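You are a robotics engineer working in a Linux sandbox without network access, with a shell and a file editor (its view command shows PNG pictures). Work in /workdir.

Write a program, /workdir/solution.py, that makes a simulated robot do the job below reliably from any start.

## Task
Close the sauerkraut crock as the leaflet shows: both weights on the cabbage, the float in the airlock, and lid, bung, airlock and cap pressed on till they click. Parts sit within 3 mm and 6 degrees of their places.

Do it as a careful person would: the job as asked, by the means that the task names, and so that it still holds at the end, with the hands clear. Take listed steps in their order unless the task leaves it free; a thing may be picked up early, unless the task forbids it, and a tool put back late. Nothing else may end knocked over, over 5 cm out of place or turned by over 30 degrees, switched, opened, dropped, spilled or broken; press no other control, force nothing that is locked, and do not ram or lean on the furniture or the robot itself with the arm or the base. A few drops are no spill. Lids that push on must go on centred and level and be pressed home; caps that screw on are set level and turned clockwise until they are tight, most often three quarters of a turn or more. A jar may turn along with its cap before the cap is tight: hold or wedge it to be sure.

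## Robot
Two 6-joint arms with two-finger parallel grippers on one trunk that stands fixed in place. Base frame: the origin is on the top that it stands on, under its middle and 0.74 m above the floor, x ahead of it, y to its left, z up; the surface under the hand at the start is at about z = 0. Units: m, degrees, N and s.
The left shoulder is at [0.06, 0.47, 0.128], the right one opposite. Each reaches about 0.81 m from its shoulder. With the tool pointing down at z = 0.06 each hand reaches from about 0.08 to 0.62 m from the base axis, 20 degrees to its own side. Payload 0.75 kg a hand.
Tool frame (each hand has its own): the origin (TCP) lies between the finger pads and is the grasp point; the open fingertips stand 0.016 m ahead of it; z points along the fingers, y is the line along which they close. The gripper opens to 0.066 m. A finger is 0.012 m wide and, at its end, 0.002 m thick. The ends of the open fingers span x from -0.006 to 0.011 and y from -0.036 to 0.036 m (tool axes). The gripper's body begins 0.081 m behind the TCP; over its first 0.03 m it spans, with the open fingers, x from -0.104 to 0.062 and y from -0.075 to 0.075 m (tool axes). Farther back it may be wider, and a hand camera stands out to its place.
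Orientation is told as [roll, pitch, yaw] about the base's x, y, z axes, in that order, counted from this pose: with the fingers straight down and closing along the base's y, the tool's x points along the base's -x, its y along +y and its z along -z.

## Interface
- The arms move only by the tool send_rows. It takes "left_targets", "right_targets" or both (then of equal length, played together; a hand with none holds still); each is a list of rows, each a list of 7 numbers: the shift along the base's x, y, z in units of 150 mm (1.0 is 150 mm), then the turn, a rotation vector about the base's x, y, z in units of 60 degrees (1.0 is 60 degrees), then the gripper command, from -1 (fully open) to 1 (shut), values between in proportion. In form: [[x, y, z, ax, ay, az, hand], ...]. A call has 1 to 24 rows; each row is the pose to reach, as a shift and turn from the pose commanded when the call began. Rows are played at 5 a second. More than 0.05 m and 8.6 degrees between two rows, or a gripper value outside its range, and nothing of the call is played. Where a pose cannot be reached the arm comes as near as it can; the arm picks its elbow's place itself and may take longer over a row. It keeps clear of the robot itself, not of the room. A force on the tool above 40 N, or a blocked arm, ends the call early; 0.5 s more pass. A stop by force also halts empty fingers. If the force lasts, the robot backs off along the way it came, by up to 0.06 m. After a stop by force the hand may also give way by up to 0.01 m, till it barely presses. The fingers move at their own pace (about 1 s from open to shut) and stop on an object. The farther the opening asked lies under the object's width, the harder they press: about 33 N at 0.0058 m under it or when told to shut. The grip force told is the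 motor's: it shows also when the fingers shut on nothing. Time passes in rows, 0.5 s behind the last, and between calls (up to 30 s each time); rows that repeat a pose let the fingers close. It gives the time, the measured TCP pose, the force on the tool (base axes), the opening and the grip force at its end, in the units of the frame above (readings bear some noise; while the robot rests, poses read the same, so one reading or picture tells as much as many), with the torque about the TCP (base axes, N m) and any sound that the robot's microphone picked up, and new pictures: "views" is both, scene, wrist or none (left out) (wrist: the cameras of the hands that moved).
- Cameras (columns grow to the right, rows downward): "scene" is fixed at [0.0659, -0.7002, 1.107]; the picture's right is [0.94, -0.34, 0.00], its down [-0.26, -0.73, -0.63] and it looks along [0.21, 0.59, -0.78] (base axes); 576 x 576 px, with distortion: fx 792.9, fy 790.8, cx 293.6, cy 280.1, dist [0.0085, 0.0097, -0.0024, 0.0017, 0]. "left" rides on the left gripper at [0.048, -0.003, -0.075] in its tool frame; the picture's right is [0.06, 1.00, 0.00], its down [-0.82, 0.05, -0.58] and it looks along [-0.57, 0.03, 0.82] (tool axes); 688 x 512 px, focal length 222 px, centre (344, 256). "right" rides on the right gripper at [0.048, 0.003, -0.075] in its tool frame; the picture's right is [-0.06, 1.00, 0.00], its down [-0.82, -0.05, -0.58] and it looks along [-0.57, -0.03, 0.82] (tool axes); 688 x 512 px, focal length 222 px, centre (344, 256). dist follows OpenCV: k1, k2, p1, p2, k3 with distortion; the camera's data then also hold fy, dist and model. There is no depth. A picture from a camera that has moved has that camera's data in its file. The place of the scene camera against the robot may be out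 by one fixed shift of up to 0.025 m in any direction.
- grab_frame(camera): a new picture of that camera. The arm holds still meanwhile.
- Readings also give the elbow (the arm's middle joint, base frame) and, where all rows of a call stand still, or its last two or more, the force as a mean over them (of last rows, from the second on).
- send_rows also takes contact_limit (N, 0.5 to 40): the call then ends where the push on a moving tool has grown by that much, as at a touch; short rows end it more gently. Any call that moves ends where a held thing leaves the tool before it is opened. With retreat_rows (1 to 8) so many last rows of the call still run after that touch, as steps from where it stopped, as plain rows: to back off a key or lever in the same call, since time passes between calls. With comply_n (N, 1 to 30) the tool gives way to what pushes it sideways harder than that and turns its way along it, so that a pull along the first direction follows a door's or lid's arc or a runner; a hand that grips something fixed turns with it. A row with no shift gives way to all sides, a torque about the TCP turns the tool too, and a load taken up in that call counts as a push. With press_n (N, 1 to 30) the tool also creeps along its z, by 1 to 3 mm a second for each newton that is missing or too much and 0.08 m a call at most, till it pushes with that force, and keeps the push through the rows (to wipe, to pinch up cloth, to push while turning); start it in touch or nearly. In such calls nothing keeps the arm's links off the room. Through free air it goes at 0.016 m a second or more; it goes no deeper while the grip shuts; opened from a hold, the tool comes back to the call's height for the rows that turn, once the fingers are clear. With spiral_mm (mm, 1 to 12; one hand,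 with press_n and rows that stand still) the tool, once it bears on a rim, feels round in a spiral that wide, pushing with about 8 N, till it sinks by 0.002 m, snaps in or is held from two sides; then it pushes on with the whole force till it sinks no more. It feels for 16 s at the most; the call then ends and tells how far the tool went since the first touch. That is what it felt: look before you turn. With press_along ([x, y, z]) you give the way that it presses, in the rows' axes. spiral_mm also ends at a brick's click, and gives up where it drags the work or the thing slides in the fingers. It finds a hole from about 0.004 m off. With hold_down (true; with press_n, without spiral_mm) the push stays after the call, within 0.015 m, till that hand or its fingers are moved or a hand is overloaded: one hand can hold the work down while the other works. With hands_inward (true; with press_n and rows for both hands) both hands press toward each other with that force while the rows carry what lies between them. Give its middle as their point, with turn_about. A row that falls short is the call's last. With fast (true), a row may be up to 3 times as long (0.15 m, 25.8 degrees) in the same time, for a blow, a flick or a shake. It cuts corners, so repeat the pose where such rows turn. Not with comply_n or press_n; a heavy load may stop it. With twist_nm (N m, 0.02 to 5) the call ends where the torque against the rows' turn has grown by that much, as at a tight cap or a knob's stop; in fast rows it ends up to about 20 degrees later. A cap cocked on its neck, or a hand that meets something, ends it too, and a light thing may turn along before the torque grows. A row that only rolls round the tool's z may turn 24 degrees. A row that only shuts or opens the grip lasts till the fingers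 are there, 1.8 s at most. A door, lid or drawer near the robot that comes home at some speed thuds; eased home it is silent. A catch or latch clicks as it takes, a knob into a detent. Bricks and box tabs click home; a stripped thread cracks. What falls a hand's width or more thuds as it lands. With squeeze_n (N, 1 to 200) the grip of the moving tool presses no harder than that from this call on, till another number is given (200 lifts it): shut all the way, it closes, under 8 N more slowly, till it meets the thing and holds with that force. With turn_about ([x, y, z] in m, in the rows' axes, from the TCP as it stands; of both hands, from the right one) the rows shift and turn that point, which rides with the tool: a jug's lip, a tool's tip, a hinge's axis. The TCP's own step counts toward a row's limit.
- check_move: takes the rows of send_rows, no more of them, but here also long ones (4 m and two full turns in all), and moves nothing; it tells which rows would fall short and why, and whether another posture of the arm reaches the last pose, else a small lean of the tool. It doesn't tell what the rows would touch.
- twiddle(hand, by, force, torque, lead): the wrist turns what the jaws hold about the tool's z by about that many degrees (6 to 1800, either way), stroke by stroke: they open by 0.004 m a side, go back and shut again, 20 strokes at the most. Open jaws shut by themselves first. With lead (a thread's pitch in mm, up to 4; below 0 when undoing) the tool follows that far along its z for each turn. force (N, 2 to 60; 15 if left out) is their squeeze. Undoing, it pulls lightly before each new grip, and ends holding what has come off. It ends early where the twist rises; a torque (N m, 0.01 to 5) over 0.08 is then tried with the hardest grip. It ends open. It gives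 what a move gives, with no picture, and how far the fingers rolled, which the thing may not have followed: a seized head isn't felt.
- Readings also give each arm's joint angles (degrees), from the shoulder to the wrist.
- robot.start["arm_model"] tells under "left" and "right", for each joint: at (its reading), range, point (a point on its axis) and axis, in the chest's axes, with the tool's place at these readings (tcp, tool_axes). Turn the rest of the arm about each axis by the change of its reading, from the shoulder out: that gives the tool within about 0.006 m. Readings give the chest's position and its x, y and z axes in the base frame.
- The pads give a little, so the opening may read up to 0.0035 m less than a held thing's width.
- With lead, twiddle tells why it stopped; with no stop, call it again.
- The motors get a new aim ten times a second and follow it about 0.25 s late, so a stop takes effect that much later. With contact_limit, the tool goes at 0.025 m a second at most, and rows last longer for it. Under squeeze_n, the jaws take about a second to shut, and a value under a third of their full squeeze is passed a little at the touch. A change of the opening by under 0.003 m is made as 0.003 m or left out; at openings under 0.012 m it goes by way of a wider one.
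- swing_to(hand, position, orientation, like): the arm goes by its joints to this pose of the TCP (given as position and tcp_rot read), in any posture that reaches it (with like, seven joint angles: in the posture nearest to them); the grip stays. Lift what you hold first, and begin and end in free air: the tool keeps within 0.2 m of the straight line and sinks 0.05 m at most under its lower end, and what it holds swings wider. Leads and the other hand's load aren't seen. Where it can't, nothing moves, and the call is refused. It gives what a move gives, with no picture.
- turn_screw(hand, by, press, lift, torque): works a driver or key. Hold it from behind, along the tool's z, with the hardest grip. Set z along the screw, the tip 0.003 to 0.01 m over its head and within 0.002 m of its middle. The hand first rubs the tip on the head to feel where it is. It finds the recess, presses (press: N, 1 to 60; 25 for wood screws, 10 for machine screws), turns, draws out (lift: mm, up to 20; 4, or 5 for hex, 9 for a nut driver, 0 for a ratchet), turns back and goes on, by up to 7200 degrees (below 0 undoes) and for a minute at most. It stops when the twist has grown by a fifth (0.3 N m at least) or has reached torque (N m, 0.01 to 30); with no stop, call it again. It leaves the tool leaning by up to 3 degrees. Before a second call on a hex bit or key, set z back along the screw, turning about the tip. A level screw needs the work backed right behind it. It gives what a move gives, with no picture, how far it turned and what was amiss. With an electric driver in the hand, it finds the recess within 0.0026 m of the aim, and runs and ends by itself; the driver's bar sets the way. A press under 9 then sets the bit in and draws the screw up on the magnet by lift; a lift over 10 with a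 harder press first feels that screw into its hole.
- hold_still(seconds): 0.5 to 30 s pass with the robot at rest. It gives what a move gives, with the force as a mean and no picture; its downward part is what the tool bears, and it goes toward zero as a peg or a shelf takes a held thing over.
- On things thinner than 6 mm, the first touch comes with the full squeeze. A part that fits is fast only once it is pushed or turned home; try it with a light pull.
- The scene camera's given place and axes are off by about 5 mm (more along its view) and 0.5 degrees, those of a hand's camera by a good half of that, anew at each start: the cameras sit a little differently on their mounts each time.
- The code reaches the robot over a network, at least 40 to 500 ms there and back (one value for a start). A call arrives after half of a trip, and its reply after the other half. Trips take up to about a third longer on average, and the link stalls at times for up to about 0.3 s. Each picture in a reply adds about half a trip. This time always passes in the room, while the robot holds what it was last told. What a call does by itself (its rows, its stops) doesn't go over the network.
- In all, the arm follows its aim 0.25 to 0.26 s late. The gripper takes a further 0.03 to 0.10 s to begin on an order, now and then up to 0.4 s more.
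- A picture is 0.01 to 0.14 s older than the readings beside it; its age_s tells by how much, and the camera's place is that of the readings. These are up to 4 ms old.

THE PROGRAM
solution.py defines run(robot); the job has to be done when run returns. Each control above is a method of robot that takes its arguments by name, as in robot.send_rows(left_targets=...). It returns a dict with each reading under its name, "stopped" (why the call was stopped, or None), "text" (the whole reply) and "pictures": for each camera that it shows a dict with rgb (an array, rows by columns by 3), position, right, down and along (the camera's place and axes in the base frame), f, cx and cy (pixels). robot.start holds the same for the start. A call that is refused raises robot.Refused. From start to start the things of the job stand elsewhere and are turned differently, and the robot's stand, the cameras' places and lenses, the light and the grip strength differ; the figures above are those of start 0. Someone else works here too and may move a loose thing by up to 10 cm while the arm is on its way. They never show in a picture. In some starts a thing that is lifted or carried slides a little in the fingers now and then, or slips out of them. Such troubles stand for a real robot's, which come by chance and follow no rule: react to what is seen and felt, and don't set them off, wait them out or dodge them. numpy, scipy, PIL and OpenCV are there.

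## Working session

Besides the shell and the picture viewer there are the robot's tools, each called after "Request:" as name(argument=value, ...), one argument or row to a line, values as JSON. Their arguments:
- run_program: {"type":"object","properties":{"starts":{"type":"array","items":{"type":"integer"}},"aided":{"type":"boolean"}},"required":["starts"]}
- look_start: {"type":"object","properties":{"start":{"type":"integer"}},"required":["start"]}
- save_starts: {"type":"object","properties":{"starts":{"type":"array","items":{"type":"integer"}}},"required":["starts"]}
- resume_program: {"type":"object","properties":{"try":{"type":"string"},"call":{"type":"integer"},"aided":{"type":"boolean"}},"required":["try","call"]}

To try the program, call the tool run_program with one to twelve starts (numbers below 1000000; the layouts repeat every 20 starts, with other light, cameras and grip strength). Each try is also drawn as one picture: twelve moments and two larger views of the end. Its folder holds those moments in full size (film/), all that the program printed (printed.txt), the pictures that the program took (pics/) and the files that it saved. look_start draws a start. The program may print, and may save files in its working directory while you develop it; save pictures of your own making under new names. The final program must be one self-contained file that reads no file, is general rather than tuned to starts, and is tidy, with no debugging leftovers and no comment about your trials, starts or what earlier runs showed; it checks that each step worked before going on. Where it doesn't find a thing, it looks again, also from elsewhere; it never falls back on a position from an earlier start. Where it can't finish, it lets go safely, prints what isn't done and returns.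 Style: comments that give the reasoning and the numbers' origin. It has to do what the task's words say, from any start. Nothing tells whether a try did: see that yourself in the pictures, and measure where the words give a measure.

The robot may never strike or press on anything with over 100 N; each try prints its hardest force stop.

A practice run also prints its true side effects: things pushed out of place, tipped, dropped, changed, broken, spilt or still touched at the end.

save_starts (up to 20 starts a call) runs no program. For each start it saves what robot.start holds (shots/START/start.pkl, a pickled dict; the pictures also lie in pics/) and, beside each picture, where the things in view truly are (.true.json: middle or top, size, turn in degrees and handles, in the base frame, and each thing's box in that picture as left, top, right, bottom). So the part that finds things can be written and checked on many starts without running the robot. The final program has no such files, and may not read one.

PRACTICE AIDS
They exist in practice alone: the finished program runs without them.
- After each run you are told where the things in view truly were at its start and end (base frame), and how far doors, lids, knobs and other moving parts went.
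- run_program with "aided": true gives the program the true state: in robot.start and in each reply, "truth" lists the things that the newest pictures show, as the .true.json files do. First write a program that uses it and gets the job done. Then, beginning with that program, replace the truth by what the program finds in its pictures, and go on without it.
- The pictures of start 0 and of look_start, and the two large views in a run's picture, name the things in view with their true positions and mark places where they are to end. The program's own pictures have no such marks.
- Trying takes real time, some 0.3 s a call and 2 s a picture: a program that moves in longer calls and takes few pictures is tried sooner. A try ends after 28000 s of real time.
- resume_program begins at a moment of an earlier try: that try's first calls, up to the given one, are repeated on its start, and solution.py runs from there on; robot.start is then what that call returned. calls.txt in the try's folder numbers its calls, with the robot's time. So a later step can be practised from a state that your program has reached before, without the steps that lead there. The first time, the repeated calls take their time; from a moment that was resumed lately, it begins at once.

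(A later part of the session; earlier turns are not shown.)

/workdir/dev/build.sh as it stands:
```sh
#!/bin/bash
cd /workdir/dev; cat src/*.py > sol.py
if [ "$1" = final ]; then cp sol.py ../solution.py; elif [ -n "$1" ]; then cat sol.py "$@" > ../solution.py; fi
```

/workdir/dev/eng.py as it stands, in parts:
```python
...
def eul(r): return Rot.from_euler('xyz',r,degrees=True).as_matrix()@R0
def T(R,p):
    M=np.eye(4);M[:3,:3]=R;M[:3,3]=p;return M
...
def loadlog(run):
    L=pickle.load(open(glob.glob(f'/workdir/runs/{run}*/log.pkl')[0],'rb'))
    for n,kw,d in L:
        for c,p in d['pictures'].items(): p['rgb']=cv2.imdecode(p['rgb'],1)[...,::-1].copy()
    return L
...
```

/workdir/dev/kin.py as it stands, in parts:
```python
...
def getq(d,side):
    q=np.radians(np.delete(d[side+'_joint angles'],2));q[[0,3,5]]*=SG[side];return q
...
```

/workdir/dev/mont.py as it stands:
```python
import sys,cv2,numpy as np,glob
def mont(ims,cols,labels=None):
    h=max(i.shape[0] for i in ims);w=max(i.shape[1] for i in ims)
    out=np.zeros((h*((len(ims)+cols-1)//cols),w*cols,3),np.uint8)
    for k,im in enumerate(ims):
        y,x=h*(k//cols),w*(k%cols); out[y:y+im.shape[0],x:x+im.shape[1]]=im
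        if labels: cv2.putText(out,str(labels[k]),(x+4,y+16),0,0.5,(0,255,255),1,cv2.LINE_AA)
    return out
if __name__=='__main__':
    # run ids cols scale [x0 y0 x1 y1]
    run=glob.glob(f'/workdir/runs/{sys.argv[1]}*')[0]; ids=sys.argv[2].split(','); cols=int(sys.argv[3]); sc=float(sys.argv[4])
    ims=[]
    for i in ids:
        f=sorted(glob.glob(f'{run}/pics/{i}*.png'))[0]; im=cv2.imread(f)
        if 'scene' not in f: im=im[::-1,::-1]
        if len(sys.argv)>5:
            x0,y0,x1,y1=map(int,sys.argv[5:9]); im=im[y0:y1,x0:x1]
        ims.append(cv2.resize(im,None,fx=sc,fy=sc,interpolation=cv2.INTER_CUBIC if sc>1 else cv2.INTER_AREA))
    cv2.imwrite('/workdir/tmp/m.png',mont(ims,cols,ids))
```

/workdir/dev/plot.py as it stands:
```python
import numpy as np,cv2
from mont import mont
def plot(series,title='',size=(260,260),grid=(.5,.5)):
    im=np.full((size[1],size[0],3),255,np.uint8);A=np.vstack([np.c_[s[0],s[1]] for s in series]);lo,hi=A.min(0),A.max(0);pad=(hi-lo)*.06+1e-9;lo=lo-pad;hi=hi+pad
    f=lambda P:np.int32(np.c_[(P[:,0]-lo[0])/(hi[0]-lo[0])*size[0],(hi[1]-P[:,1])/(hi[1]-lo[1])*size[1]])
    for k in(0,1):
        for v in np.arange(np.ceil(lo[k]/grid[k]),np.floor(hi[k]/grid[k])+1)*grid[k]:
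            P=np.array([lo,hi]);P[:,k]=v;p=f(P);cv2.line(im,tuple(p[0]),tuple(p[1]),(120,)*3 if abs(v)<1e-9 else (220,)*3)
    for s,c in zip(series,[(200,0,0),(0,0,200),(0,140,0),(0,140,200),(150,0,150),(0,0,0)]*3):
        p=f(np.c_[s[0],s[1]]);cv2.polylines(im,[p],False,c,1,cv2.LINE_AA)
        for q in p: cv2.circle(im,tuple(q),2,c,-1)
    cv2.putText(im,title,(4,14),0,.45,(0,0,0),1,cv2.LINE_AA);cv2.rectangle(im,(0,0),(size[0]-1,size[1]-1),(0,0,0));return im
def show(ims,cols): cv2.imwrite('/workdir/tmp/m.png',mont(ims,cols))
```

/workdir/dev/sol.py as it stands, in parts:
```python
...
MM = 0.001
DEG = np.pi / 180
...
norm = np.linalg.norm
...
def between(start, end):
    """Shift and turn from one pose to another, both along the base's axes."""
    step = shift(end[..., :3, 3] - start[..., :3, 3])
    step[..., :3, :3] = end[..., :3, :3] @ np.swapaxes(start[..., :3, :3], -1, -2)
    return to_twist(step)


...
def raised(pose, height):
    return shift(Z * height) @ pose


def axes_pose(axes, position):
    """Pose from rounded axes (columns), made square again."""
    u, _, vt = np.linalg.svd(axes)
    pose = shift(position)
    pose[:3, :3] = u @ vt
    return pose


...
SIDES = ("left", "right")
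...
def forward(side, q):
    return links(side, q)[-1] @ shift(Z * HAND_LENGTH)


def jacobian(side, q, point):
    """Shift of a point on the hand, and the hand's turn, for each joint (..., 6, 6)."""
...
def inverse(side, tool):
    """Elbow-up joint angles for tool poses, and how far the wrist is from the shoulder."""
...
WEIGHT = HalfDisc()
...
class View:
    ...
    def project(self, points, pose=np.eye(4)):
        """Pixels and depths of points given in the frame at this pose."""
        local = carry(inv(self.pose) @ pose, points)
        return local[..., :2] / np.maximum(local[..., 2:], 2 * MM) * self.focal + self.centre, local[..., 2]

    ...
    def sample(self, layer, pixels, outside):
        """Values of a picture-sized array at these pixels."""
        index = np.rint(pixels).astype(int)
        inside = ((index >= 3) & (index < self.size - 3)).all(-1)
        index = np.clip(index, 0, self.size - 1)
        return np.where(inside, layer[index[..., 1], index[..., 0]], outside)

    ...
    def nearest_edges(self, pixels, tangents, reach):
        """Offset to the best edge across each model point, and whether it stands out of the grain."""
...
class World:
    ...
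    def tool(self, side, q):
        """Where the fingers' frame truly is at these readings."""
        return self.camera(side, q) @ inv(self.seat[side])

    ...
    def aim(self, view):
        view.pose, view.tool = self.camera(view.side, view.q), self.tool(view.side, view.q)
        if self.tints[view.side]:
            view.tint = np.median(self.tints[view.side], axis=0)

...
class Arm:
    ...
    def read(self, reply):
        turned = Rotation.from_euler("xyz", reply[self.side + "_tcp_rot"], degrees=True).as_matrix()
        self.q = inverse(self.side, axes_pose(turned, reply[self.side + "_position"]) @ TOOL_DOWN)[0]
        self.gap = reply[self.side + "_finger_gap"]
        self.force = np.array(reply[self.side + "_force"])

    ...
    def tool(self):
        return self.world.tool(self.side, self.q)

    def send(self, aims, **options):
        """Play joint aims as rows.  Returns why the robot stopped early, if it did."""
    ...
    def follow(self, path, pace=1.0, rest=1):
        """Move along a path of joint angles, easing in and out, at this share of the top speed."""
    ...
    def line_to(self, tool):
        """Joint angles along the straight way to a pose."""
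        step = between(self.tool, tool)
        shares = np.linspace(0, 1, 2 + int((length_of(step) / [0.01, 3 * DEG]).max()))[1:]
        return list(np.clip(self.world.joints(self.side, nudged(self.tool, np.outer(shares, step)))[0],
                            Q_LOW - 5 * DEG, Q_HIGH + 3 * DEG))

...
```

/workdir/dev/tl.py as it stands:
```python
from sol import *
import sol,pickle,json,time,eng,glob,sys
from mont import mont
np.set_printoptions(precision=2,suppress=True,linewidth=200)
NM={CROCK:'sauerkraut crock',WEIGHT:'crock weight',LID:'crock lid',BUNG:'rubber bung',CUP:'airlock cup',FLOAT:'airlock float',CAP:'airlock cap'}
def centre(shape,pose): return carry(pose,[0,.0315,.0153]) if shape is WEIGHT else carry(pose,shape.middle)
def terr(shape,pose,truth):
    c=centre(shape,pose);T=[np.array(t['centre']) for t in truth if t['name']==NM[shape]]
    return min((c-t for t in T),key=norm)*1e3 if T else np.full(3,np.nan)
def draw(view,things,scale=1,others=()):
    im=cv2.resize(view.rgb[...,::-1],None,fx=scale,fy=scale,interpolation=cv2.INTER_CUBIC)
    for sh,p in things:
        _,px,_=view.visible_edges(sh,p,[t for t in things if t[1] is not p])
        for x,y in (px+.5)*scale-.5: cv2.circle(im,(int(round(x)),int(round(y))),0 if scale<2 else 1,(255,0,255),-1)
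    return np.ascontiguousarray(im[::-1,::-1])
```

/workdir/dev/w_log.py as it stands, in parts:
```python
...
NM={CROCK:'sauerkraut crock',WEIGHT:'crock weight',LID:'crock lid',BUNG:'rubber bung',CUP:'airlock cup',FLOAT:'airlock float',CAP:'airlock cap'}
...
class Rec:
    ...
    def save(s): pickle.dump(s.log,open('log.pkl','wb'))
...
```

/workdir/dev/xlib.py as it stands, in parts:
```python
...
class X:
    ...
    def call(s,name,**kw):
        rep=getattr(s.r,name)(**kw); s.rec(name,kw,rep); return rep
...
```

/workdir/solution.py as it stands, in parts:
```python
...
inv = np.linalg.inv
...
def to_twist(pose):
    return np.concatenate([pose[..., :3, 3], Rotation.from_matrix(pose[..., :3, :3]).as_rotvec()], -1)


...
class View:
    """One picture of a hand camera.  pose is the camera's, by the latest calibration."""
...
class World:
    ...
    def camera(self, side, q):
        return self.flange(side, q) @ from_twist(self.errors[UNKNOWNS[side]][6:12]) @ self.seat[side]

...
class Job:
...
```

View /workdir/tmp/m.png

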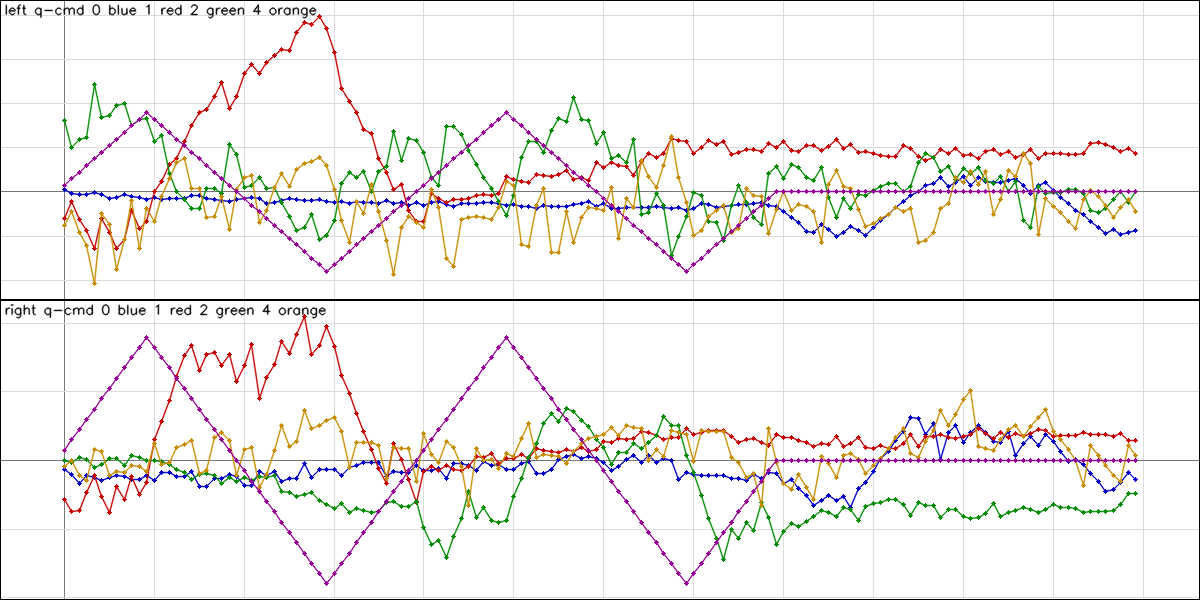

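```bash
cd /workdir/dev; python3 - <<'E' | sed 's/  */ /g'
from tl import *
import kin
o=pickle.load(open('../runs/006_start4/sys.pkl','rb'));L=eng.loadlog('006')
side='left';R=o[side]
for k in list(range(0,12))+list(range(118,132)):
    r=R[k];d=L[k+3][2];assert abs(d['time_s']-r[1])<1e-6
    q=kin.getq(d,side);J=jacobian(side,q,forward(side,q)[:3,3]);base=inverse(side,axes_pose(eng.eul(d[side+'_tcp_rot']),d[side+'_position']))[0]-r[3]
    e=between(forward(side,base+r[2]),forward(side,base+r[3]))
    print(r[1],r[2][[1,4]]/DEG,'q',r[3]/DEG,'raw',d['left_joint angles'][1:6:2],'err',np.round(e[:3]*1e3,1),np.round(e[3:]/DEG,1),'tau',(J.T@np.r_[d[side+'_force'],d[side+'_torque']])[1:3],d['left_grasp_force'])
E
```

```text
125.2 [0.15 0. ] q [ 0.03 -0.15 0.81 -0.21 -0.38 -0.4 ] raw [31.6, 44.7, 104.8] err [-0.9 0.6 -1.5] [-0. 0.2 0.4] tau [1.14 1.61] 32.7
126.1 [0.3 0. ] q [-0.02 0.19 0.51 -0.15 -0.23 -0.44] raw [31.8, 44.6, 104.8] err [-0.8 0.1 -1.6] [0.1 0.2 0.4] tau [2.34 3.59] 33.3
127.0 [0.45 0. ] q [-0.03 0.13 0.6 -0.21 -0.46 -0.37] raw [31.8, 44.6, 104.6] err [-0.9 -0.3 -0.3] [-0.3 0.1 0.3] tau [1.72 2.22] 32.9
127.8 [0.6 0. ] q [-0.03 0.17 0.62 -0.24 -0.6 -0.38] raw [31.8, 44.7, 104.3] err [-0.9 -0.6 0.6] [-0.5 -0. 0.3] tau [-0.24 -0.67] 33.4
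128.7 [0.75 0. ] q [-0. 0.11 1.21 -0.21 -1.04 -0.37] raw [31.8, 45.2, 104.0] err [-0.7 -0.2 -0.6] [-0.5 -0.1 0.3] tau [-0.39 -1.27] 33.0
129.6 [0.9 0. ] q [-0.03 0.6 0.84 -0.14 -0.24 -0.37] raw [32.2, 45.1, 104.6] err [-1.4 1. -1.6] [0.2 0.3 0.3] tau [2.56 3.96] 32.9
130.7 [1.05 0. ] q [-0.07 0.58 0.86 -0.07 -0.37 -0.4 ] raw [32.2, 45.1, 104.5] err [-1.4 0.8 -0.3] [-0. 0.1 0.3] tau [0.76 1.21] 32.7
131.6 [1.2 0. ] q [-0.06 0.56 0.99 -0.09 -0.88 -0.3 ] raw [32.2, 45.1, 104.1] err [-0.8 -0.2 0.6] [-0.5 -0.2 0.2] tau [0.48 0.13] 33.3
132.5 [1.35 0. ] q [-0.03 0.8 1. -0.01 -0.54 -0.35] raw [32.4, 45.1, 104.4] err [-0.9 0.9 -0.3] [-0.1 -0.1 0.3] tau [1.49 2.36] 33.1
133.4 [1.5 0. ] q [-0.05 1.29 0.76 -0.22 -0.1 -0.22] raw [32.9, 44.9, 104.9] err [-1.9 0.8 -2. ] [0.3 0.4 0.1] tau [2.63 3.94] 33.0
134.3 [1.65 0. ] q [-0.07 1.24 0.82 -0.18 -0.64 -0.24] raw [32.9, 44.9, 104.4] err [-1.1 -0.4 -0.6] [-0.3 0. 0.1] tau [ 0.07 -0.11] 33.2
135.2 [1.8 0. ] q [-0.08 1.47 0.84 -0.07 -0.19 -0.23] raw [33.2, 44.8, 104.8] err [-1.7 1. -1.3] [0.2 0.2 0.1] tau [2.25 3.57] 32.8
229.4 [0. 0.07] q [ 0.14 0.44 0.29 0.16 -0.05 0.18] raw [32.1, 44.4, 105.0] err [ 0.9 -0. -5.3] [ 0.6 0.3 -0. ] tau [1.82 1.75] 33.0
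230.2 [0. 0.] q [ 0.11 0.5 0.14 -0.24 0.16 0.07] raw [32.1, 44.3, 105.1] err [ 0.1 0.1 -5. ] [ 0.6 0.6 -0. ] tau [1.98 2.51] 32.9
231.1 [ 0. -0.07] q [ 0.1 0.41 0.27 -0.27 0.03 -0.04] raw [32.1, 44.3, 105.1] err [ 0.6 0.7 -4.9] [0.6 0.6 0.1] tau [1.7 1.34] 33.3
232.0 [ 0. -0.15] q [-0.07 0.42 0.21 -0.27 0.08 -0.12] raw [32.1, 44.3, 105.1] err [-0.1 0.6 -4.7] [0.7 0.6 0. ] tau [1.98 2.26] 33.3
232.9 [ 0. -0.22] q [-0.06 0.38 0.28 -0.34 -0.14 -0.12] raw [32.1, 44.3, 104.9] err [ 0.7 0.8 -4.7] [0.6 0.5 0. ] tau [1.17 0.63] 33.0
233.7 [ 0. -0.3] q [-0.19 0.46 0.13 -0.34 -0.07 -0.25] raw [32.1, 44.3, 104.9] err [ 0.6 0.7 -4.7] [0.7 0.5 0.1] tau [2.32 2.76] 33.3
234.6 [ 0. -0.38] q [-0.26 0.48 0.1 -0.52 -0.63 -0.27] raw [32.1, 44.3, 104.3] err [ 1.2 -1. -4.7] [ 0.2 0.3 -0. ] tau [1.35 0.85] 33.1
235.5 [ 0. -0.45] q [-0.34 0.43 0.18 -0.59 -0.53 -0.36] raw [32.1, 44.3, 104.4] err [ 0.7 -0.3 -4.7] [ 0.4 0.4 -0. ] tau [1.02 1.09] 32.8
236.3 [ 0. -0.53] q [-0.39 0.45 0. -0.56 -0.28 -0.4 ] raw [32.1, 44.1, 104.7] err [ 0.8 0.6 -4. ] [0.6 0.4 0. ] tau [2.21 2.68] 32.9
237.2 [ 0. -0.6] q [-0.44 0.39 0.11 -0.59 -0.42 -0.46] raw [32.1, 44.1, 104.6] err [ 1.1 0.9 -4. ] [0.6 0.4 0. ] tau [1.83 1.92] 32.9
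238.1 [ 0. -0.67] q [-0.61 0.42 -0.32 -0.55 -0.23 -0.7 ] raw [32.1, 43.7, 104.8] err [ 0.8 0.6 -2. ] [0.5 0.2 0.1] tau [2.73 4.04] 32.5
239.1 [ 0. -0.75] q [-0.77 0.48 -0.41 -0.51 -0.42 -0.86] raw [32.1, 43.7, 104.5] err [ 0.8 -0.2 -2.1] [0.5 0. 0.2] tau [1.21 1.08] 33.2
240.0 [ 0. -0.82] q [-0.76 0.38 0.06 -0.89 -1.31 -0.85] raw [32.1, 44.0, 103.8] err [ 1.5 -1.7 -3.6] [-0.1 0. 0.1] tau [-0.27 -1.58] 33.2
240.8 [ 0. -0.9] q [-0.79 0.44 -0.02 -0.9 -0.97 -0.98] raw [32.1, 44.0, 104.1] err [ 1.3 -0.4 -3.7] [0.3 0.2 0.2] tau [1.87 2.08] 32.7
```

```bash
cd /workdir/dev; cat > w_e4.py <<'E'

def run(robot):
    R=Rec(robot);W=World();np.set_printoptions(precision=2)
    try:
        R.start=R.hold_still(seconds=0.5);side='left'
        arm=Arm(R,W,side);arm.grip=1.0
        arm.follow(arm.line_to(raised(arm.tool,.04)))
        base=arm.aim.copy()
        def line(tag,Q): Q=(np.array(Q)-base)/DEG;print(tag,'pitch',Q[:,4],'elbow',Q[:,2],'sh',Q[[0,-1],1])
        for n in(1,2,4):
            Q=[]
            for k in range(8): arm.send([base]*n);Q.append(arm.q)
            line(f'zero{n}',Q)
        for n in(1,2,3,5):
            Q=[]
            for k in range(8): arm.send([base+(k%2)*np.array([.1,0,0,0,0,0])*DEG]*n);Q.append(arm.q)
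            line(f'tiny{n}',Q)
        for t in range(3):
            arm.send([base+(t%2)*np.array([.1,0,0,0,0,0])*DEG]);Q=[arm.q]
            for k in range(7): arm.read(R.hold_still(seconds=.5));Q.append(arm.q)
            line('holds',Q)
        for sq in(20,10):
            Q=[];arm.send([base]*5,squeeze_n=sq)
            for k in range(8): arm.send([base+(k%2)*np.array([.1,0,0,0,0,0])*DEG]);Q.append(arm.q)
            line(f'squeeze{sq}',Q);print(R.last['left_grasp_force'],R.last['left_finger_gap'])
    except Exception: print(traceback.format_exc())
    finally: R.save()
E
./build.sh w_log.py w_e4.py
```

```text
(no output)
```

Request:
resume_program(
  try="005_start4",
  call=50,
)

```text
start 4: the program ran to its end; ended at 235 s after 100 calls; force stops 0; side effects: kraut weight is still touched; picture: runs/007_start4/film.png
truly, at the start (base frame, m): sauerkraut crock middle [0.33, 0.027, 0.068], turned 93.0 degrees; crock weight middle [0.255, 0.352, 0.016], turned -55.0 degrees; crock weight middle [0.343, 0.228, 0.016], turned -10.0 degrees; airlock float middle [0.476, 0.177, 0.018], turned 129.0 degrees; crock lid middle [0.236, -0.205, 0.018], turned -124.0 degrees; rubber bung middle [0.174, -0.002, 0.013], turned 107.0 degrees; airlock cup middle [0.434, -0.35, 0.019], turned -71.0 degrees; airlock cap middle [0.481, 0.024, 0.008], turned 81.0 degrees; leaflet middle [0.635, 0.276, 0.133], turned -91.0 degrees; mason jar middle [0.65, -0.34, 0.063], turned -99.0 degrees
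truly, at the end (base frame, m): sauerkraut crock middle [0.33, 0.027, 0.068], turned 93.0 degrees; crock weight middle [0.255, 0.352, 0.016], turned -55.0 degrees; crock weight middle [0.321, 0.053, 0.204], turned 19.0 degrees; airlock float middle [0.476, 0.177, 0.018], turned 129.0 degrees; crock lid middle [0.236, -0.205, 0.018], turned -124.0 degrees; rubber bung middle [0.174, -0.002, 0.013], turned 107.0 degrees; airlock cup middle [0.434, -0.35, 0.019], turned -71.0 degrees; airlock cap middle [0.481, 0.024, 0.008], turned 81.0 degrees; leaflet middle [0.635, 0.276, 0.133], turned -91.0 degrees; canning jar middle [0.65, -0.57, 0.083], turned -77.0 degrees; mason jar middle [0.662, -0.45, 0.063], turned -88.0 degrees; mason jar middle [0.65, -0.34, 0.063], turned -99.0 degrees
zero1 pitch [-0.23 -0.21 -0.18 -0.16 -0.16 -0.11 -0.09 -0.09] elbow [0.73 0.68 0.63 0.59 0.59 0.5  0.46 0.46] sh [-0.12  0.01]
zero2 pitch [ 0.05  0.07  0.03  0.02  0.04  0.04  0.06 -0.11] elbow [0.2  0.15 0.16 0.19 0.14 0.14 0.09 0.28] sh [0.13 0.08]
zero4 pitch [-0.09 -0.08  0.08  0.1   0.07  0.09  0.09  0.07] elbow [ 0.23  0.18  0.02 -0.02  0.01 -0.04 -0.04 -0.02] sh [0.11 0.29]
tiny1 pitch [0.07 0.1  0.07 0.07 0.18 0.2  0.22 0.24] elbow [-0.02 -0.07 -0.02 -0.02 -0.07 -0.12 -0.17 -0.21] sh [0.29 0.31]
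tiny2 pitch [ 0.28  0.3   0.01  0.13  0.09  0.02 -0.01 -0.12] elbow [-0.28 -0.33 -0.25 -0.36 -0.29 -0.15 -0.07 -0.05] sh [0.35 0.35]
tiny3 pitch [-0.05 -0.05 -0.03 -0.03 -0.06 -0.06 -0.06 -0.09] elbow [ 0.02  0.02 -0.03 -0.03  0.    0.    0.    0.03] sh [0.31 0.33]
tiny5 pitch [ 0.09  0.08 -0.26 -0.13 -0.16 -0.16 -0.16 -0.11] elbow [-0.15 -0.15  0.21  0.11  0.14  0.14  0.14  0.08] sh [0.44 0.43]
holds pitch [-0.1  -0.1  -0.07 -0.07 -0.03 -0.03 -0.03 -0.03] elbow [ 0.09  0.09  0.06  0.06 -0.02 -0.02 -0.02 -0.02] sh [0.41 0.45]
holds pitch [-0.    0.01  0.01  0.04  0.04  0.05  0.05  0.05] elbow [-0.06 -0.09 -0.09 -0.12 -0.12 -0.15 -0.15 -0.15] sh [0.46 0.5 ]
holds pitch [0.02 0.02 0.07 0.01 0.01 0.05 0.07 0.07] elbow [-0.06 -0.06 -0.14 -0.03 -0.03 -0.11 -0.14 -0.14] sh [0.44 0.47]
squeeze20 pitch [-0.36 -0.4  -0.58 -0.61 -0.64 -0.62 -0.65 -0.65] elbow [-0.01  0.07  0.27  0.3   0.53  0.5   0.57  0.57] sh [0.46 0.38]
20.8 0.0138
squeeze10 pitch [-0.64 -0.66 -0.66 -0.66 -0.68 -0.66 -0.66 -0.66] elbow [0.59 0.62 0.62 0.62 0.67 0.66 0.66 0.66] sh [0.36 0.3 ]
10.2 0.0138
```

```bash
cd /workdir/dev; python3 - <<'E' | sed 's/  */ /g'
from tl import *
L=eng.loadlog('007')
for i in list(range(3,12))+list(range(35,44))+list(range(82,95)):
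    n,kw,d=L[i]
    print(i,d['time_s'],len(kw.get('left_targets',[])),d['left_position'],d['left_tcp_rot'],[d['left_joint angles'][k] for k in(0,1,3,4,5)],d['left_force'],d['left_torque'],d['left_elbow'])
E
```

```text
3 125.2 1 [0.3279, 0.0534, 0.2238] [1.7, -1.8, 15.4] [58.2, 31.6, 44.6, -2.3, 104.9] [-5.6, 9.3, -6.7] [-0.11, -0.02, 0.03] [0.1701, 0.2931, 0.352]
4 126.1 1 [0.3279, 0.0533, 0.2238] [1.7, -1.8, 15.4] [58.2, 31.6, 44.6, -2.3, 104.9] [-5.9, 9.2, -7.1] [-0.07, 0.0, 0.05] [0.1701, 0.2931, 0.352]
5 126.9 1 [0.3278, 0.0532, 0.2239] [1.7, -1.8, 15.4] [58.2, 31.6, 44.6, -2.3, 104.9] [-4.6, 7.5, -6.6] [-0.09, -0.02, 0.03] [0.1701, 0.2931, 0.352]
6 127.8 1 [0.3278, 0.0531, 0.2239] [1.7, -1.8, 15.4] [58.2, 31.7, 44.6, -2.3, 104.9] [-4.1, 9.0, -6.2] [-0.05, 0.0, 0.05] [0.1701, 0.2931, 0.352]
7 128.7 1 [0.3278, 0.0531, 0.2239] [1.7, -1.8, 15.4] [58.2, 31.7, 44.5, -2.3, 104.9] [-3.9, 7.3, -5.3] [-0.08, -0.04, 0.06] [0.1701, 0.2931, 0.352]
8 129.5 1 [0.3278, 0.053, 0.224] [1.7, -1.8, 15.4] [58.2, 31.7, 44.5, -2.3, 104.9] [-4.8, 7.5, -5.4] [-0.09, -0.03, 0.08] [0.1701, 0.2931, 0.352]
9 130.6 1 [0.3278, 0.0529, 0.224] [1.7, -1.8, 15.4] [58.2, 31.7, 44.5, -2.3, 104.9] [-4.9, 7.0, -5.3] [-0.09, -0.02, 0.06] [0.1701, 0.2931, 0.352]
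10 131.5 1 [0.3278, 0.0529, 0.224] [1.7, -1.8, 15.4] [58.2, 31.7, 44.5, -2.3, 104.9] [-4.9, 6.7, -4.8] [-0.06, -0.04, 0.05] [0.1701, 0.2931, 0.352]
11 132.6 2 [0.3277, 0.0525, 0.2243] [1.7, -1.8, 15.3] [58.2, 31.7, 44.5, -2.3, 104.9] [-3.8, 6.4, -5.0] [-0.06, 0.01, 0.08] [0.1701, 0.2931, 0.352]
35 159.9 2 [0.3275, 0.0516, 0.2248] [1.7, -1.9, 15.2] [58.3, 32.0, 43.8, -2.3, 105.3] [-4.6, 7.2, -5.9] [-0.05, -0.02, 0.05] [0.1701, 0.2918, 0.3509]
36 160.9 2 [0.3275, 0.0515, 0.2248] [1.7, -1.9, 15.2] [58.3, 32.0, 43.8, -2.3, 105.3] [-4.6, 7.9, -5.0] [-0.03, 0.0, 0.05] [0.1701, 0.2918, 0.3509]
37 162.0 2 [0.3278, 0.0509, 0.2251] [1.4, -1.9, 15.2] [58.3, 32.0, 43.8, -2.3, 105.0] [3.5, -4.6, 1.4] [0.08, 0.02, 0.1] [0.1701, 0.2918, 0.3509]
38 163.1 2 [0.3276, 0.0508, 0.2249] [1.5, -1.9, 15.1] [58.3, 32.0, 43.9, -2.2, 105.0] [3.0, -3.6, 1.2] [0.08, -0.03, 0.01] [0.1701, 0.2918, 0.3509]
39 164.2 2 [0.3275, 0.0508, 0.2248] [1.5, -1.9, 15.1] [58.3, 32.0, 43.9, -2.2, 105.0] [4.2, -5.3, 1.3] [0.16, 0.01, 0.01] [0.1701, 0.2918, 0.3509]
40 165.2 2 [0.3276, 0.0509, 0.2237] [1.6, -1.8, 15.1] [58.3, 32.0, 44.1, -2.2, 104.9] [4.1, -6.2, 1.1] [0.1, -0.02, 0.04] [0.1701, 0.2918, 0.3509]
41 166.3 2 [0.3275, 0.051, 0.2237] [1.6, -1.8, 15.1] [58.3, 32.0, 44.1, -2.2, 105.0] [-3.2, 3.4, -3.6] [-0.06, -0.11, 0.03] [0.1701, 0.2918, 0.3509]
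42 167.4 2 [0.3277, 0.0507, 0.2236] [1.5, -1.8, 15.1] [58.3, 32.0, 44.1, -2.2, 104.8] [1.9, -4.3, 0.8] [0.07, 0.01, 0.05] [0.1701, 0.2918, 0.3509]
43 168.7 3 [0.3275, 0.0511, 0.2236] [1.6, -1.8, 15.1] [58.3, 32.0, 44.1, -2.2, 105.0] [-2.4, 6.4, -5.1] [-0.09, -0.09, 0.03] [0.1701, 0.2918, 0.3509]
82 217.9 0 [0.3277, 0.051, 0.223] [1.7, -1.7, 15.1] [58.3, 32.1, 43.9, -2.2, 105.1] [-2.2, 3.9, -4.3] [-0.08, -0.06, 0.0] [0.1699, 0.291, 0.3501]
83 219.6 5 [0.3283, 0.05, 0.2226] [1.4, -1.8, 15.1] [58.3, 32.1, 44.1, -2.2, 104.7] [4.1, -6.4, 1.9] [0.12, -0.03, -0.01] [0.1698, 0.292, 0.351]
84 220.4 1 [0.3283, 0.05, 0.2225] [1.4, -1.8, 15.1] [58.3, 32.1, 44.1, -2.2, 104.7] [4.1, -6.1, 1.3] [0.11, 0.01, 0.02] [0.1698, 0.292, 0.351]
85 221.3 1 [0.3283, 0.0501, 0.2224] [1.4, -1.8, 15.1] [58.3, 32.1, 44.1, -2.2, 104.7] [4.1, -5.6, 2.1] [0.07, 0.0, 0.0] [0.1698, 0.292, 0.351]
86 222.2 1 [0.3282, 0.0499, 0.2216] [1.4, -1.8, 15.1] [58.3, 32.1, 44.3, -2.2, 104.5] [5.3, -6.5, 1.8] [0.1, 0.03, 0.0] [0.1698, 0.292, 0.351]
87 223.1 1 [0.3282, 0.0499, 0.2215] [1.4, -1.8, 15.1] [58.3, 32.1, 44.3, -2.2, 104.5] [3.8, -4.8, 1.0] [0.01, 0.01, 0.03] [0.1698, 0.292, 0.351]
88 223.9 1 [0.3282, 0.0503, 0.2201] [1.6, -1.7, 15.1] [58.3, 32.1, 44.6, -2.2, 104.3] [4.3, -5.7, 1.1] [-0.01, -0.05, -0.02] [0.1698, 0.292, 0.351]
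89 224.8 1 [0.3282, 0.0503, 0.2202] [1.6, -1.7, 15.1] [58.3, 32.1, 44.6, -2.2, 104.4] [2.4, -3.3, -1.1] [-0.03, -0.05, 0.04] [0.1698, 0.292, 0.351]
90 225.7 1 [0.3281, 0.0504, 0.2202] [1.6, -1.7, 15.1] [58.3, 32.1, 44.6, -2.2, 104.4] [0.5, -1.0, -1.8] [-0.05, -0.08, 0.02] [0.1698, 0.292, 0.351]
91 226.5 1 [0.3281, 0.0504, 0.2202] [1.6, -1.7, 15.1] [58.3, 32.0, 44.6, -2.2, 104.4] [1.6, -2.9, -1.6] [-0.03, -0.04, 0.02] [0.1698, 0.292, 0.351]
92 228.2 5 [0.3281, 0.0505, 0.2203] [1.6, -1.7, 15.1] [58.3, 32.0, 44.7, -2.1, 104.4] [1.6, -3.2, -0.9] [0.01, -0.04, 0.01] [0.1698, 0.292, 0.351]
93 229.1 1 [0.3281, 0.0505, 0.2203] [1.6, -1.7, 15.1] [58.3, 32.0, 44.7, -2.1, 104.4] [1.9, -3.5, -0.9] [0.01, -0.05, -0.01] [0.1698, 0.292, 0.351]
94 229.9 1 [0.328, 0.0505, 0.2203] [1.6, -1.7, 15.1] [58.3, 32.0, 44.7, -2.1, 104.4] [2.6, -4.1, -1.4] [0.01, -0.04, 0.04] [0.1698, 0.292, 0.351]
```

```bash
cd /workdir/dev; cat >> w_log.py <<'E'
STATES={}
_update=World.update
def update(self,view,parts):
    r=_update(self,view,parts)
    if hasattr(view,'call'): STATES[view.call]=dict(side=view.side,pose=view.pose,tool=view.tool,gap=view.gap,masked=np.packbits(view.masked),things=[(p.shape.name,p.pose,r.get(p) and (r[p].support,r[p].seen)) for p in self.parts],carried=[(s.name,p) for s,p in view.carried])
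    return r
World.update=update
_view_of=Job.view_of
def view_of(self,arm,picture):
    v=_view_of(self,arm,picture);v.call=(len(self.robot.log)-1,arm.side);return v
Job.view_of=view_of
_save=Rec.save
def save(s): _save(s);pickle.dump(STATES,open('states.pkl','wb'))
Rec.save=save
E
cat > replay.py <<'E'
# replays a logged run through the current ../solution.py (open loop)
import sys,os,glob,eng
sys.path.insert(0,'/workdir');import solution
run=glob.glob(f'/workdir/runs/{sys.argv[1]}*')[0];L=eng.loadlog(sys.argv[1])
class Fake:
    class Refused(Exception): pass
    def __init__(s): s.start=L[0][2];s.i=0
    def __getattr__(s,name):
        def f(**kw):
            s.i+=1;assert L[s.i][0]==name,(s.i,name,L[s.i][0]);return L[s.i][2]
        return f
os.makedirs('/workdir/tmp/rp',exist_ok=True);os.chdir('/workdir/tmp/rp');solution.run(Fake())
E
cat > ov.py <<'E'
# python3 ov.py RUN calls cols scale [x0 y0 x1 y1]   overlay of the believed state
from tl import *
import os
SH={s.name:s for s in NM}
def states(run):
    f=glob.glob(f'/workdir/runs/{run}*')[0]+'/states.pkl'
    return pickle.load(open(f if os.path.exists(f) else '/workdir/tmp/rp/states.pkl','rb'))
def getview(L,S,i):
    k=[k for k in S if k[0]==i][0];st=S[k];v=View(st['side'],L[i][2]['pictures'][st['side']],st['gap']);v.pose,v.tool=st['pose'],st['tool']
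    v.masked=np.unpackbits(st['masked']).reshape(512,688)>0;v.carried=[(SH[n],p) for n,p in st['carried']]
    return v,[(SH[n],p) for n,p,_ in st['things']]+v.carried
if __name__=='__main__':
    L=eng.loadlog(sys.argv[1]);S=states(sys.argv[1]);sc=float(sys.argv[4]);ims=[];ids=sys.argv[2].split(',')
    for i in ids:
        raw=i.endswith('r');i=int(i.rstrip('r'))
        if any(k[0]==i for k in S): v,th=getview(L,S,i);im=draw(v,[] if raw else th,sc)
        else: im=cv2.resize(list(L[i][2]['pictures'].values())[0]['rgb'][::-1,::-1,::-1],None,fx=sc,fy=sc,interpolation=cv2.INTER_CUBIC)
        if len(sys.argv)>5: x0,y0,x1,y1=[int(int(a)*sc) for a in sys.argv[5:9]];im=im[y0:y1,x0:x1]
        ims.append(im)
    cv2.imwrite('/workdir/tmp/m.png',mont(ims,int(sys.argv[3]),ids))
E
./build.sh w_log.py w_e3.py; python3 replay.py 005 2>&1 | tail -2; python3 ov.py 005 45,56 2 1.7 130 110 560 512
```

```text
solution.Setback: the weight doesn't show in the fingers
```

View /workdir/tmp/m.png

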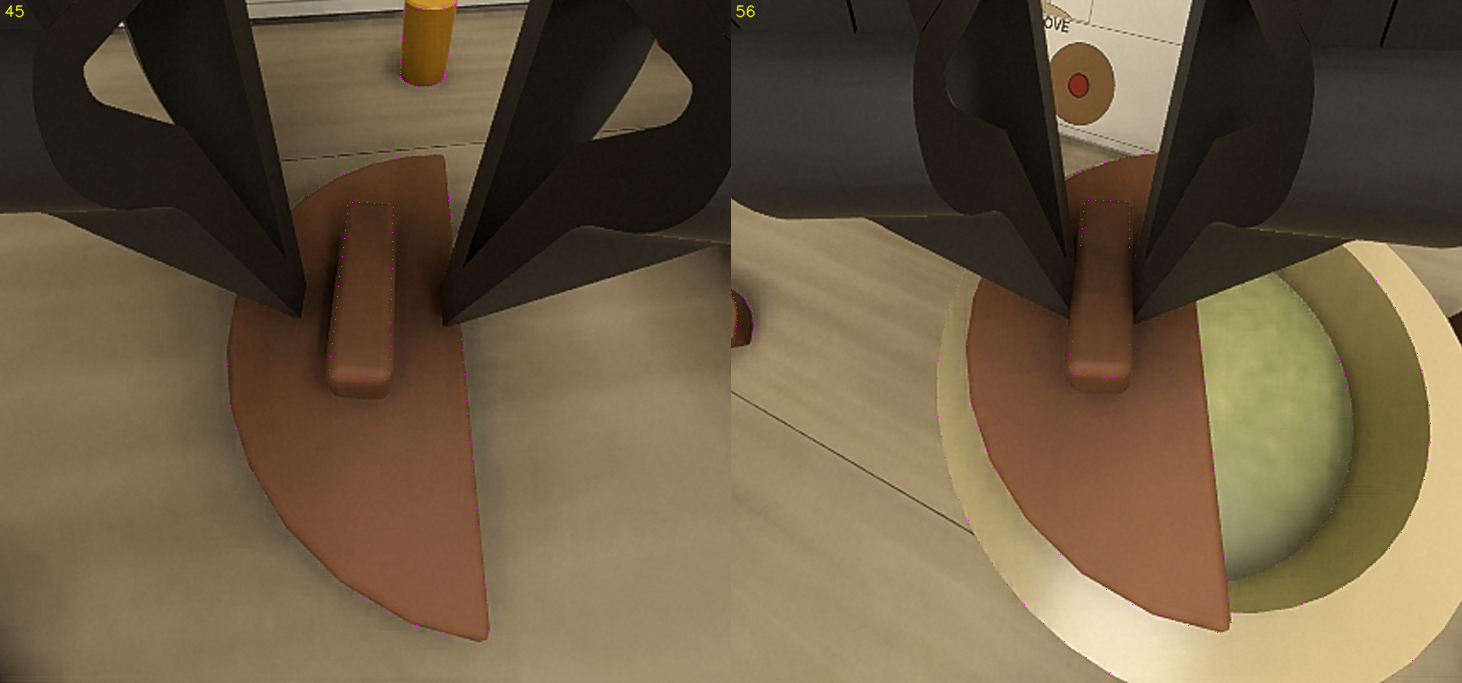

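```bash
cd /workdir/dev; python3 - <<'E'
from ov import *
from plot import *
L=eng.loadlog('005');S=states('005');ser=[]
for i in(35,40,45,71,76,81):
    v,th=getview(L,S,i);P=min([p for s,p in th if s is WEIGHT],key=lambda p:norm(p[:3,3]-v.tool[:3,3]))
    a=np.arange(2,178,1.)*DEG;pts=np.c_[.0614*np.cos(a),.0614*np.sin(a),0*a+.0145];rad=np.c_[np.cos(a),np.sin(a),0*a]
    px,_=v.project(pts,P);p2,_=v.project(pts+rad*MM,P);p3,_=v.project(pts+np.cross(Z,rad)*MM,P)
    t=p3-px;t/=norm(t,axis=1,keepdims=True);off,ok=v.nearest_edges(px,t,4);n=t[:,::-1]*[-1,1]
    ok&=~v.sample(v.masked,px,True);ser.append((a[ok]/DEG,np.clip((off/((p2-px)*n).sum(1))[ok],-1.5,1.5)))
show([plot(ser,'radial mm',(1200,300),(15,.5))],1)
E
```

```text
(no output)
```

View /workdir/tmp/m.png

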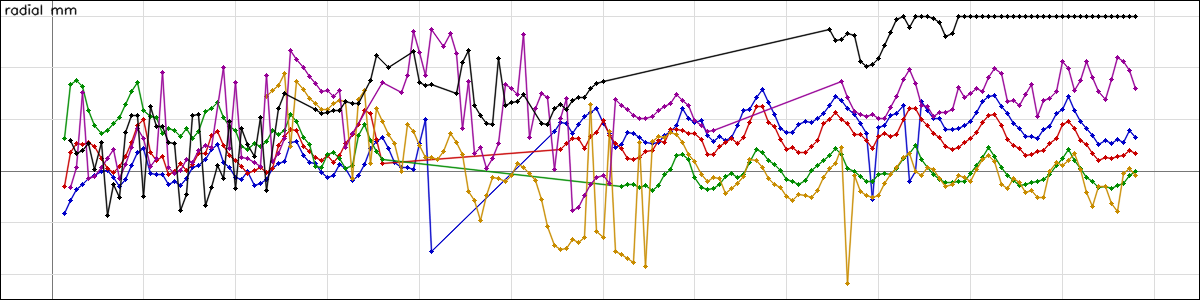

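```bash
cd /workdir/dev; cat > rp2.py <<'E'
exec(open('replay.py').read().split("os.makedirs")[0])
import io,contextlib,numpy as np
from solution import *
os.makedirs('/workdir/tmp/rp',exist_ok=True);os.chdir('/workdir/tmp/rp')
Ws=[];_i=World.__init__
def ini(s): _i(s);Ws.append(s)
World.__init__=ini
calls={};_r=World.record
def rec(s,view,part,result): _r(s,view,part,result);calls[id(part.sightings[-1][2])]=(view.call[0],result.support,result.seen)
World.record=rec
with contextlib.redirect_stdout(io.StringIO()),contextlib.redirect_stderr(io.StringIO()): solution.run(Fake())
W=Ws[0];rows={}
for p in W.parts+W.past:
    for side,q,seen,w in p.sightings:
        m=to_twist(inv(p.pose)@W.camera(side,q)@seen);c=calls[id(seen)]
        rows.setdefault((c[0],side[0]),[]).append(f'{p.shape.name[:3]} {m@w@m:.0f}/{c[1]:.2f}')
for k in sorted(rows): print(k,' '.join(rows[k]))
E
python3 rp2.py 005
```

```text
(0, 'l') air 27/0.70 wei 1205/0.66 wei 39/0.98
(0, 'r') cro 1/0.89 lid 8/1.00 air 2/0.86
(4, 'l') cro 183/0.83 lid 1823/0.55 cap 2/0.64 bun 7/0.93 flo 854/0.60 wei 37/0.98
(7, 'l') cro 1538/0.63 lid 1/0.90 cap 1/0.97 bun 1/0.93 flo 8/1.00
(10, 'l') cro 2/0.95 lid 2/0.97 bun 1/0.97 flo 2/0.99 wei 194/0.62 wei 15/1.00
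(12, 'l') wei 128/0.99 wei 8/0.98
(15, 'l') cro 2506/0.57 lid 7/0.76 bun 0/0.93 flo 2/0.88 air 8/0.87 wei 10/0.95
(17, 'l') cro 1103/0.69 cap 1/0.99 flo 1/0.99 air 5/0.95 wei 13/0.97 wei 34/0.97
(19, 'r') cro 3/0.90 lid 14/0.74 bun 1/0.91 air 5/0.84 wei 6/1.00 wei 6/0.98
(22, 'r') cro 2/0.91 lid 27/0.55 bun 5/0.87 air 1/0.87 wei 5/0.92
(25, 'r') cro 292/0.53 lid 10/0.72 bun 1/0.93 flo 9/0.93 air 5/0.74 wei 45/0.78
(27, 'r') lid 3/0.88 air 4/0.81
(30, 'r') cro 566/0.80 lid 4/0.88 bun 3/0.89 flo 5/1.00 air 4/0.84 wei 1/0.79
(32, 'r') cro 2/0.89 lid 3/0.82 cap 4/0.99 flo 3/1.00 wei 2/0.85
(35, 'l') cro 0/1.00 flo 5/0.99 wei 6/0.82 wei 12/0.83
(40, 'l') cro 1/0.93 flo 4/0.98 wei 26/0.83 wei 4/0.70
(45, 'l') flo 4/1.00 wei 52/0.81
(47, 'l') flo 2/0.99
(49, 'l') cro 1/1.00 flo 3/1.00 wei 16/0.94
(51, 'l') cro 0/0.98 lid 2/0.95 wei 37/0.94
(56, 'l') cro 2/0.96 lid 1/0.95 wei 35/0.90
(58, 'l') cro 0/0.94 lid 0/1.00 wei 58/0.87
(60, 'l') cro 1/0.98 wei 27/0.91
(64, 'l') cro 1/0.97 wei 29/0.92
(67, 'l') cro 1/0.97 wei 84/0.90 wei 63/0.89
(71, 'l') wei 51/0.92
(76, 'l') wei 5/0.65
(81, 'l') wei 37/0.76
(88, 'l') cro 2/0.90 wei 2/0.72
(93, 'l') cro 2/0.85 wei 2/0.79
```

```bash
cd /workdir/dev; cat > w_e4.py <<'E'

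def run(robot):
    R=Rec(robot);W=World();np.set_printoptions(precision=2)
    try:
        R.start=R.hold_still(seconds=0.5);out={}
        for side in SIDES:
            arm=Arm(R,W,side);arm.grip=1.0 if side=='left' else -1.0
            if side=='left': arm.follow(arm.line_to(raised(arm.tool,.04)))
            base=arm.aim.copy();R.hold_still(seconds=20)
            for j in(0,4):
              for wig in(0,2):
                rec=[]
                for s in np.r_[np.arange(1,13),np.arange(11,-1,-1)]*.1*DEG:
                    a=base+np.eye(6)[j]*s;arm.send([a+np.eye(6)[5]*wig*DEG,a,a])
                    q=np.radians(np.delete(R.last[side+'_joint angles'],2))
                    rec.append((s,between(forward(side,base),forward(side,a)),between(forward(side,base),forward(side,arm.q)),arm.force))
                out[side,j,wig]=rec
        pickle.dump(out,open('sys.pkl','wb'))
    except Exception: print(traceback.format_exc())
    finally: R.save()
E
./build.sh w_log.py w_e4.py
cat > p1.py <<'E'
from tl import *
from plot import *
o=pickle.load(open(glob.glob(f'../runs/{sys.argv[1]}*')[0]+'/sys.pkl','rb'));ims=[]
for k,R in o.items():
    u=R[11][1][:3]/norm(R[11][1][:3]);w=np.cross(Z,u);x=[r[1][:3]@u*1e3 for r in R]
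    ims.append(plot([(x,[(r[2]-R[0][2])[:3]@a*1e3 for r in R]) for a in(u,w,Z)],str(k),(300,260),(1,1)))
show(ims,4)
E
```

```text
(no output)
```

Request:
resume_program(
  try="005_start4",
  call=50,
)

```text
start 4: the program ran to its end; ended at 410 s after 196 calls; force stops 0; side effects: kraut weight is still touched; picture: runs/008_start4/film.png
truly, at the start (base frame, m): sauerkraut crock middle [0.33, 0.027, 0.068], turned 93.0 degrees; crock weight middle [0.255, 0.352, 0.016], turned -55.0 degrees; crock weight middle [0.343, 0.228, 0.016], turned -10.0 degrees; airlock float middle [0.476, 0.177, 0.018], turned 129.0 degrees; crock lid middle [0.236, -0.205, 0.018], turned -124.0 degrees; rubber bung middle [0.174, -0.002, 0.013], turned 107.0 degrees; airlock cup middle [0.434, -0.35, 0.019], turned -71.0 degrees; airlock cap middle [0.481, 0.024, 0.008], turned 81.0 degrees; leaflet middle [0.635, 0.276, 0.133], turned -91.0 degrees; mason jar middle [0.65, -0.34, 0.063], turned -99.0 degrees
truly, at the end (base frame, m): sauerkraut crock middle [0.33, 0.027, 0.068], turned 93.0 degrees; crock weight middle [0.255, 0.352, 0.016], turned -55.0 degrees; crock weight middle [0.32, 0.053, 0.205], turned 19.0 degrees; airlock float middle [0.476, 0.177, 0.018], turned 129.0 degrees; crock lid middle [0.236, -0.205, 0.018], turned -124.0 degrees; rubber bung middle [0.174, -0.002, 0.013], turned 107.0 degrees; airlock cup middle [0.434, -0.35, 0.019], turned -71.0 degrees; airlock cap middle [0.481, 0.024, 0.008], turned 81.0 degrees; leaflet middle [0.635, 0.276, 0.133], turned -91.0 degrees; canning jar middle [0.65, -0.57, 0.083], turned -77.0 degrees; mason jar middle [0.662, -0.45, 0.063], turned -88.0 degrees; mason jar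 middle [0.65, -0.34, 0.063], turned -99.0 degrees
```

```bash
cd /workdir/dev; python3 p1.py 008
```

```text
(no output)
```

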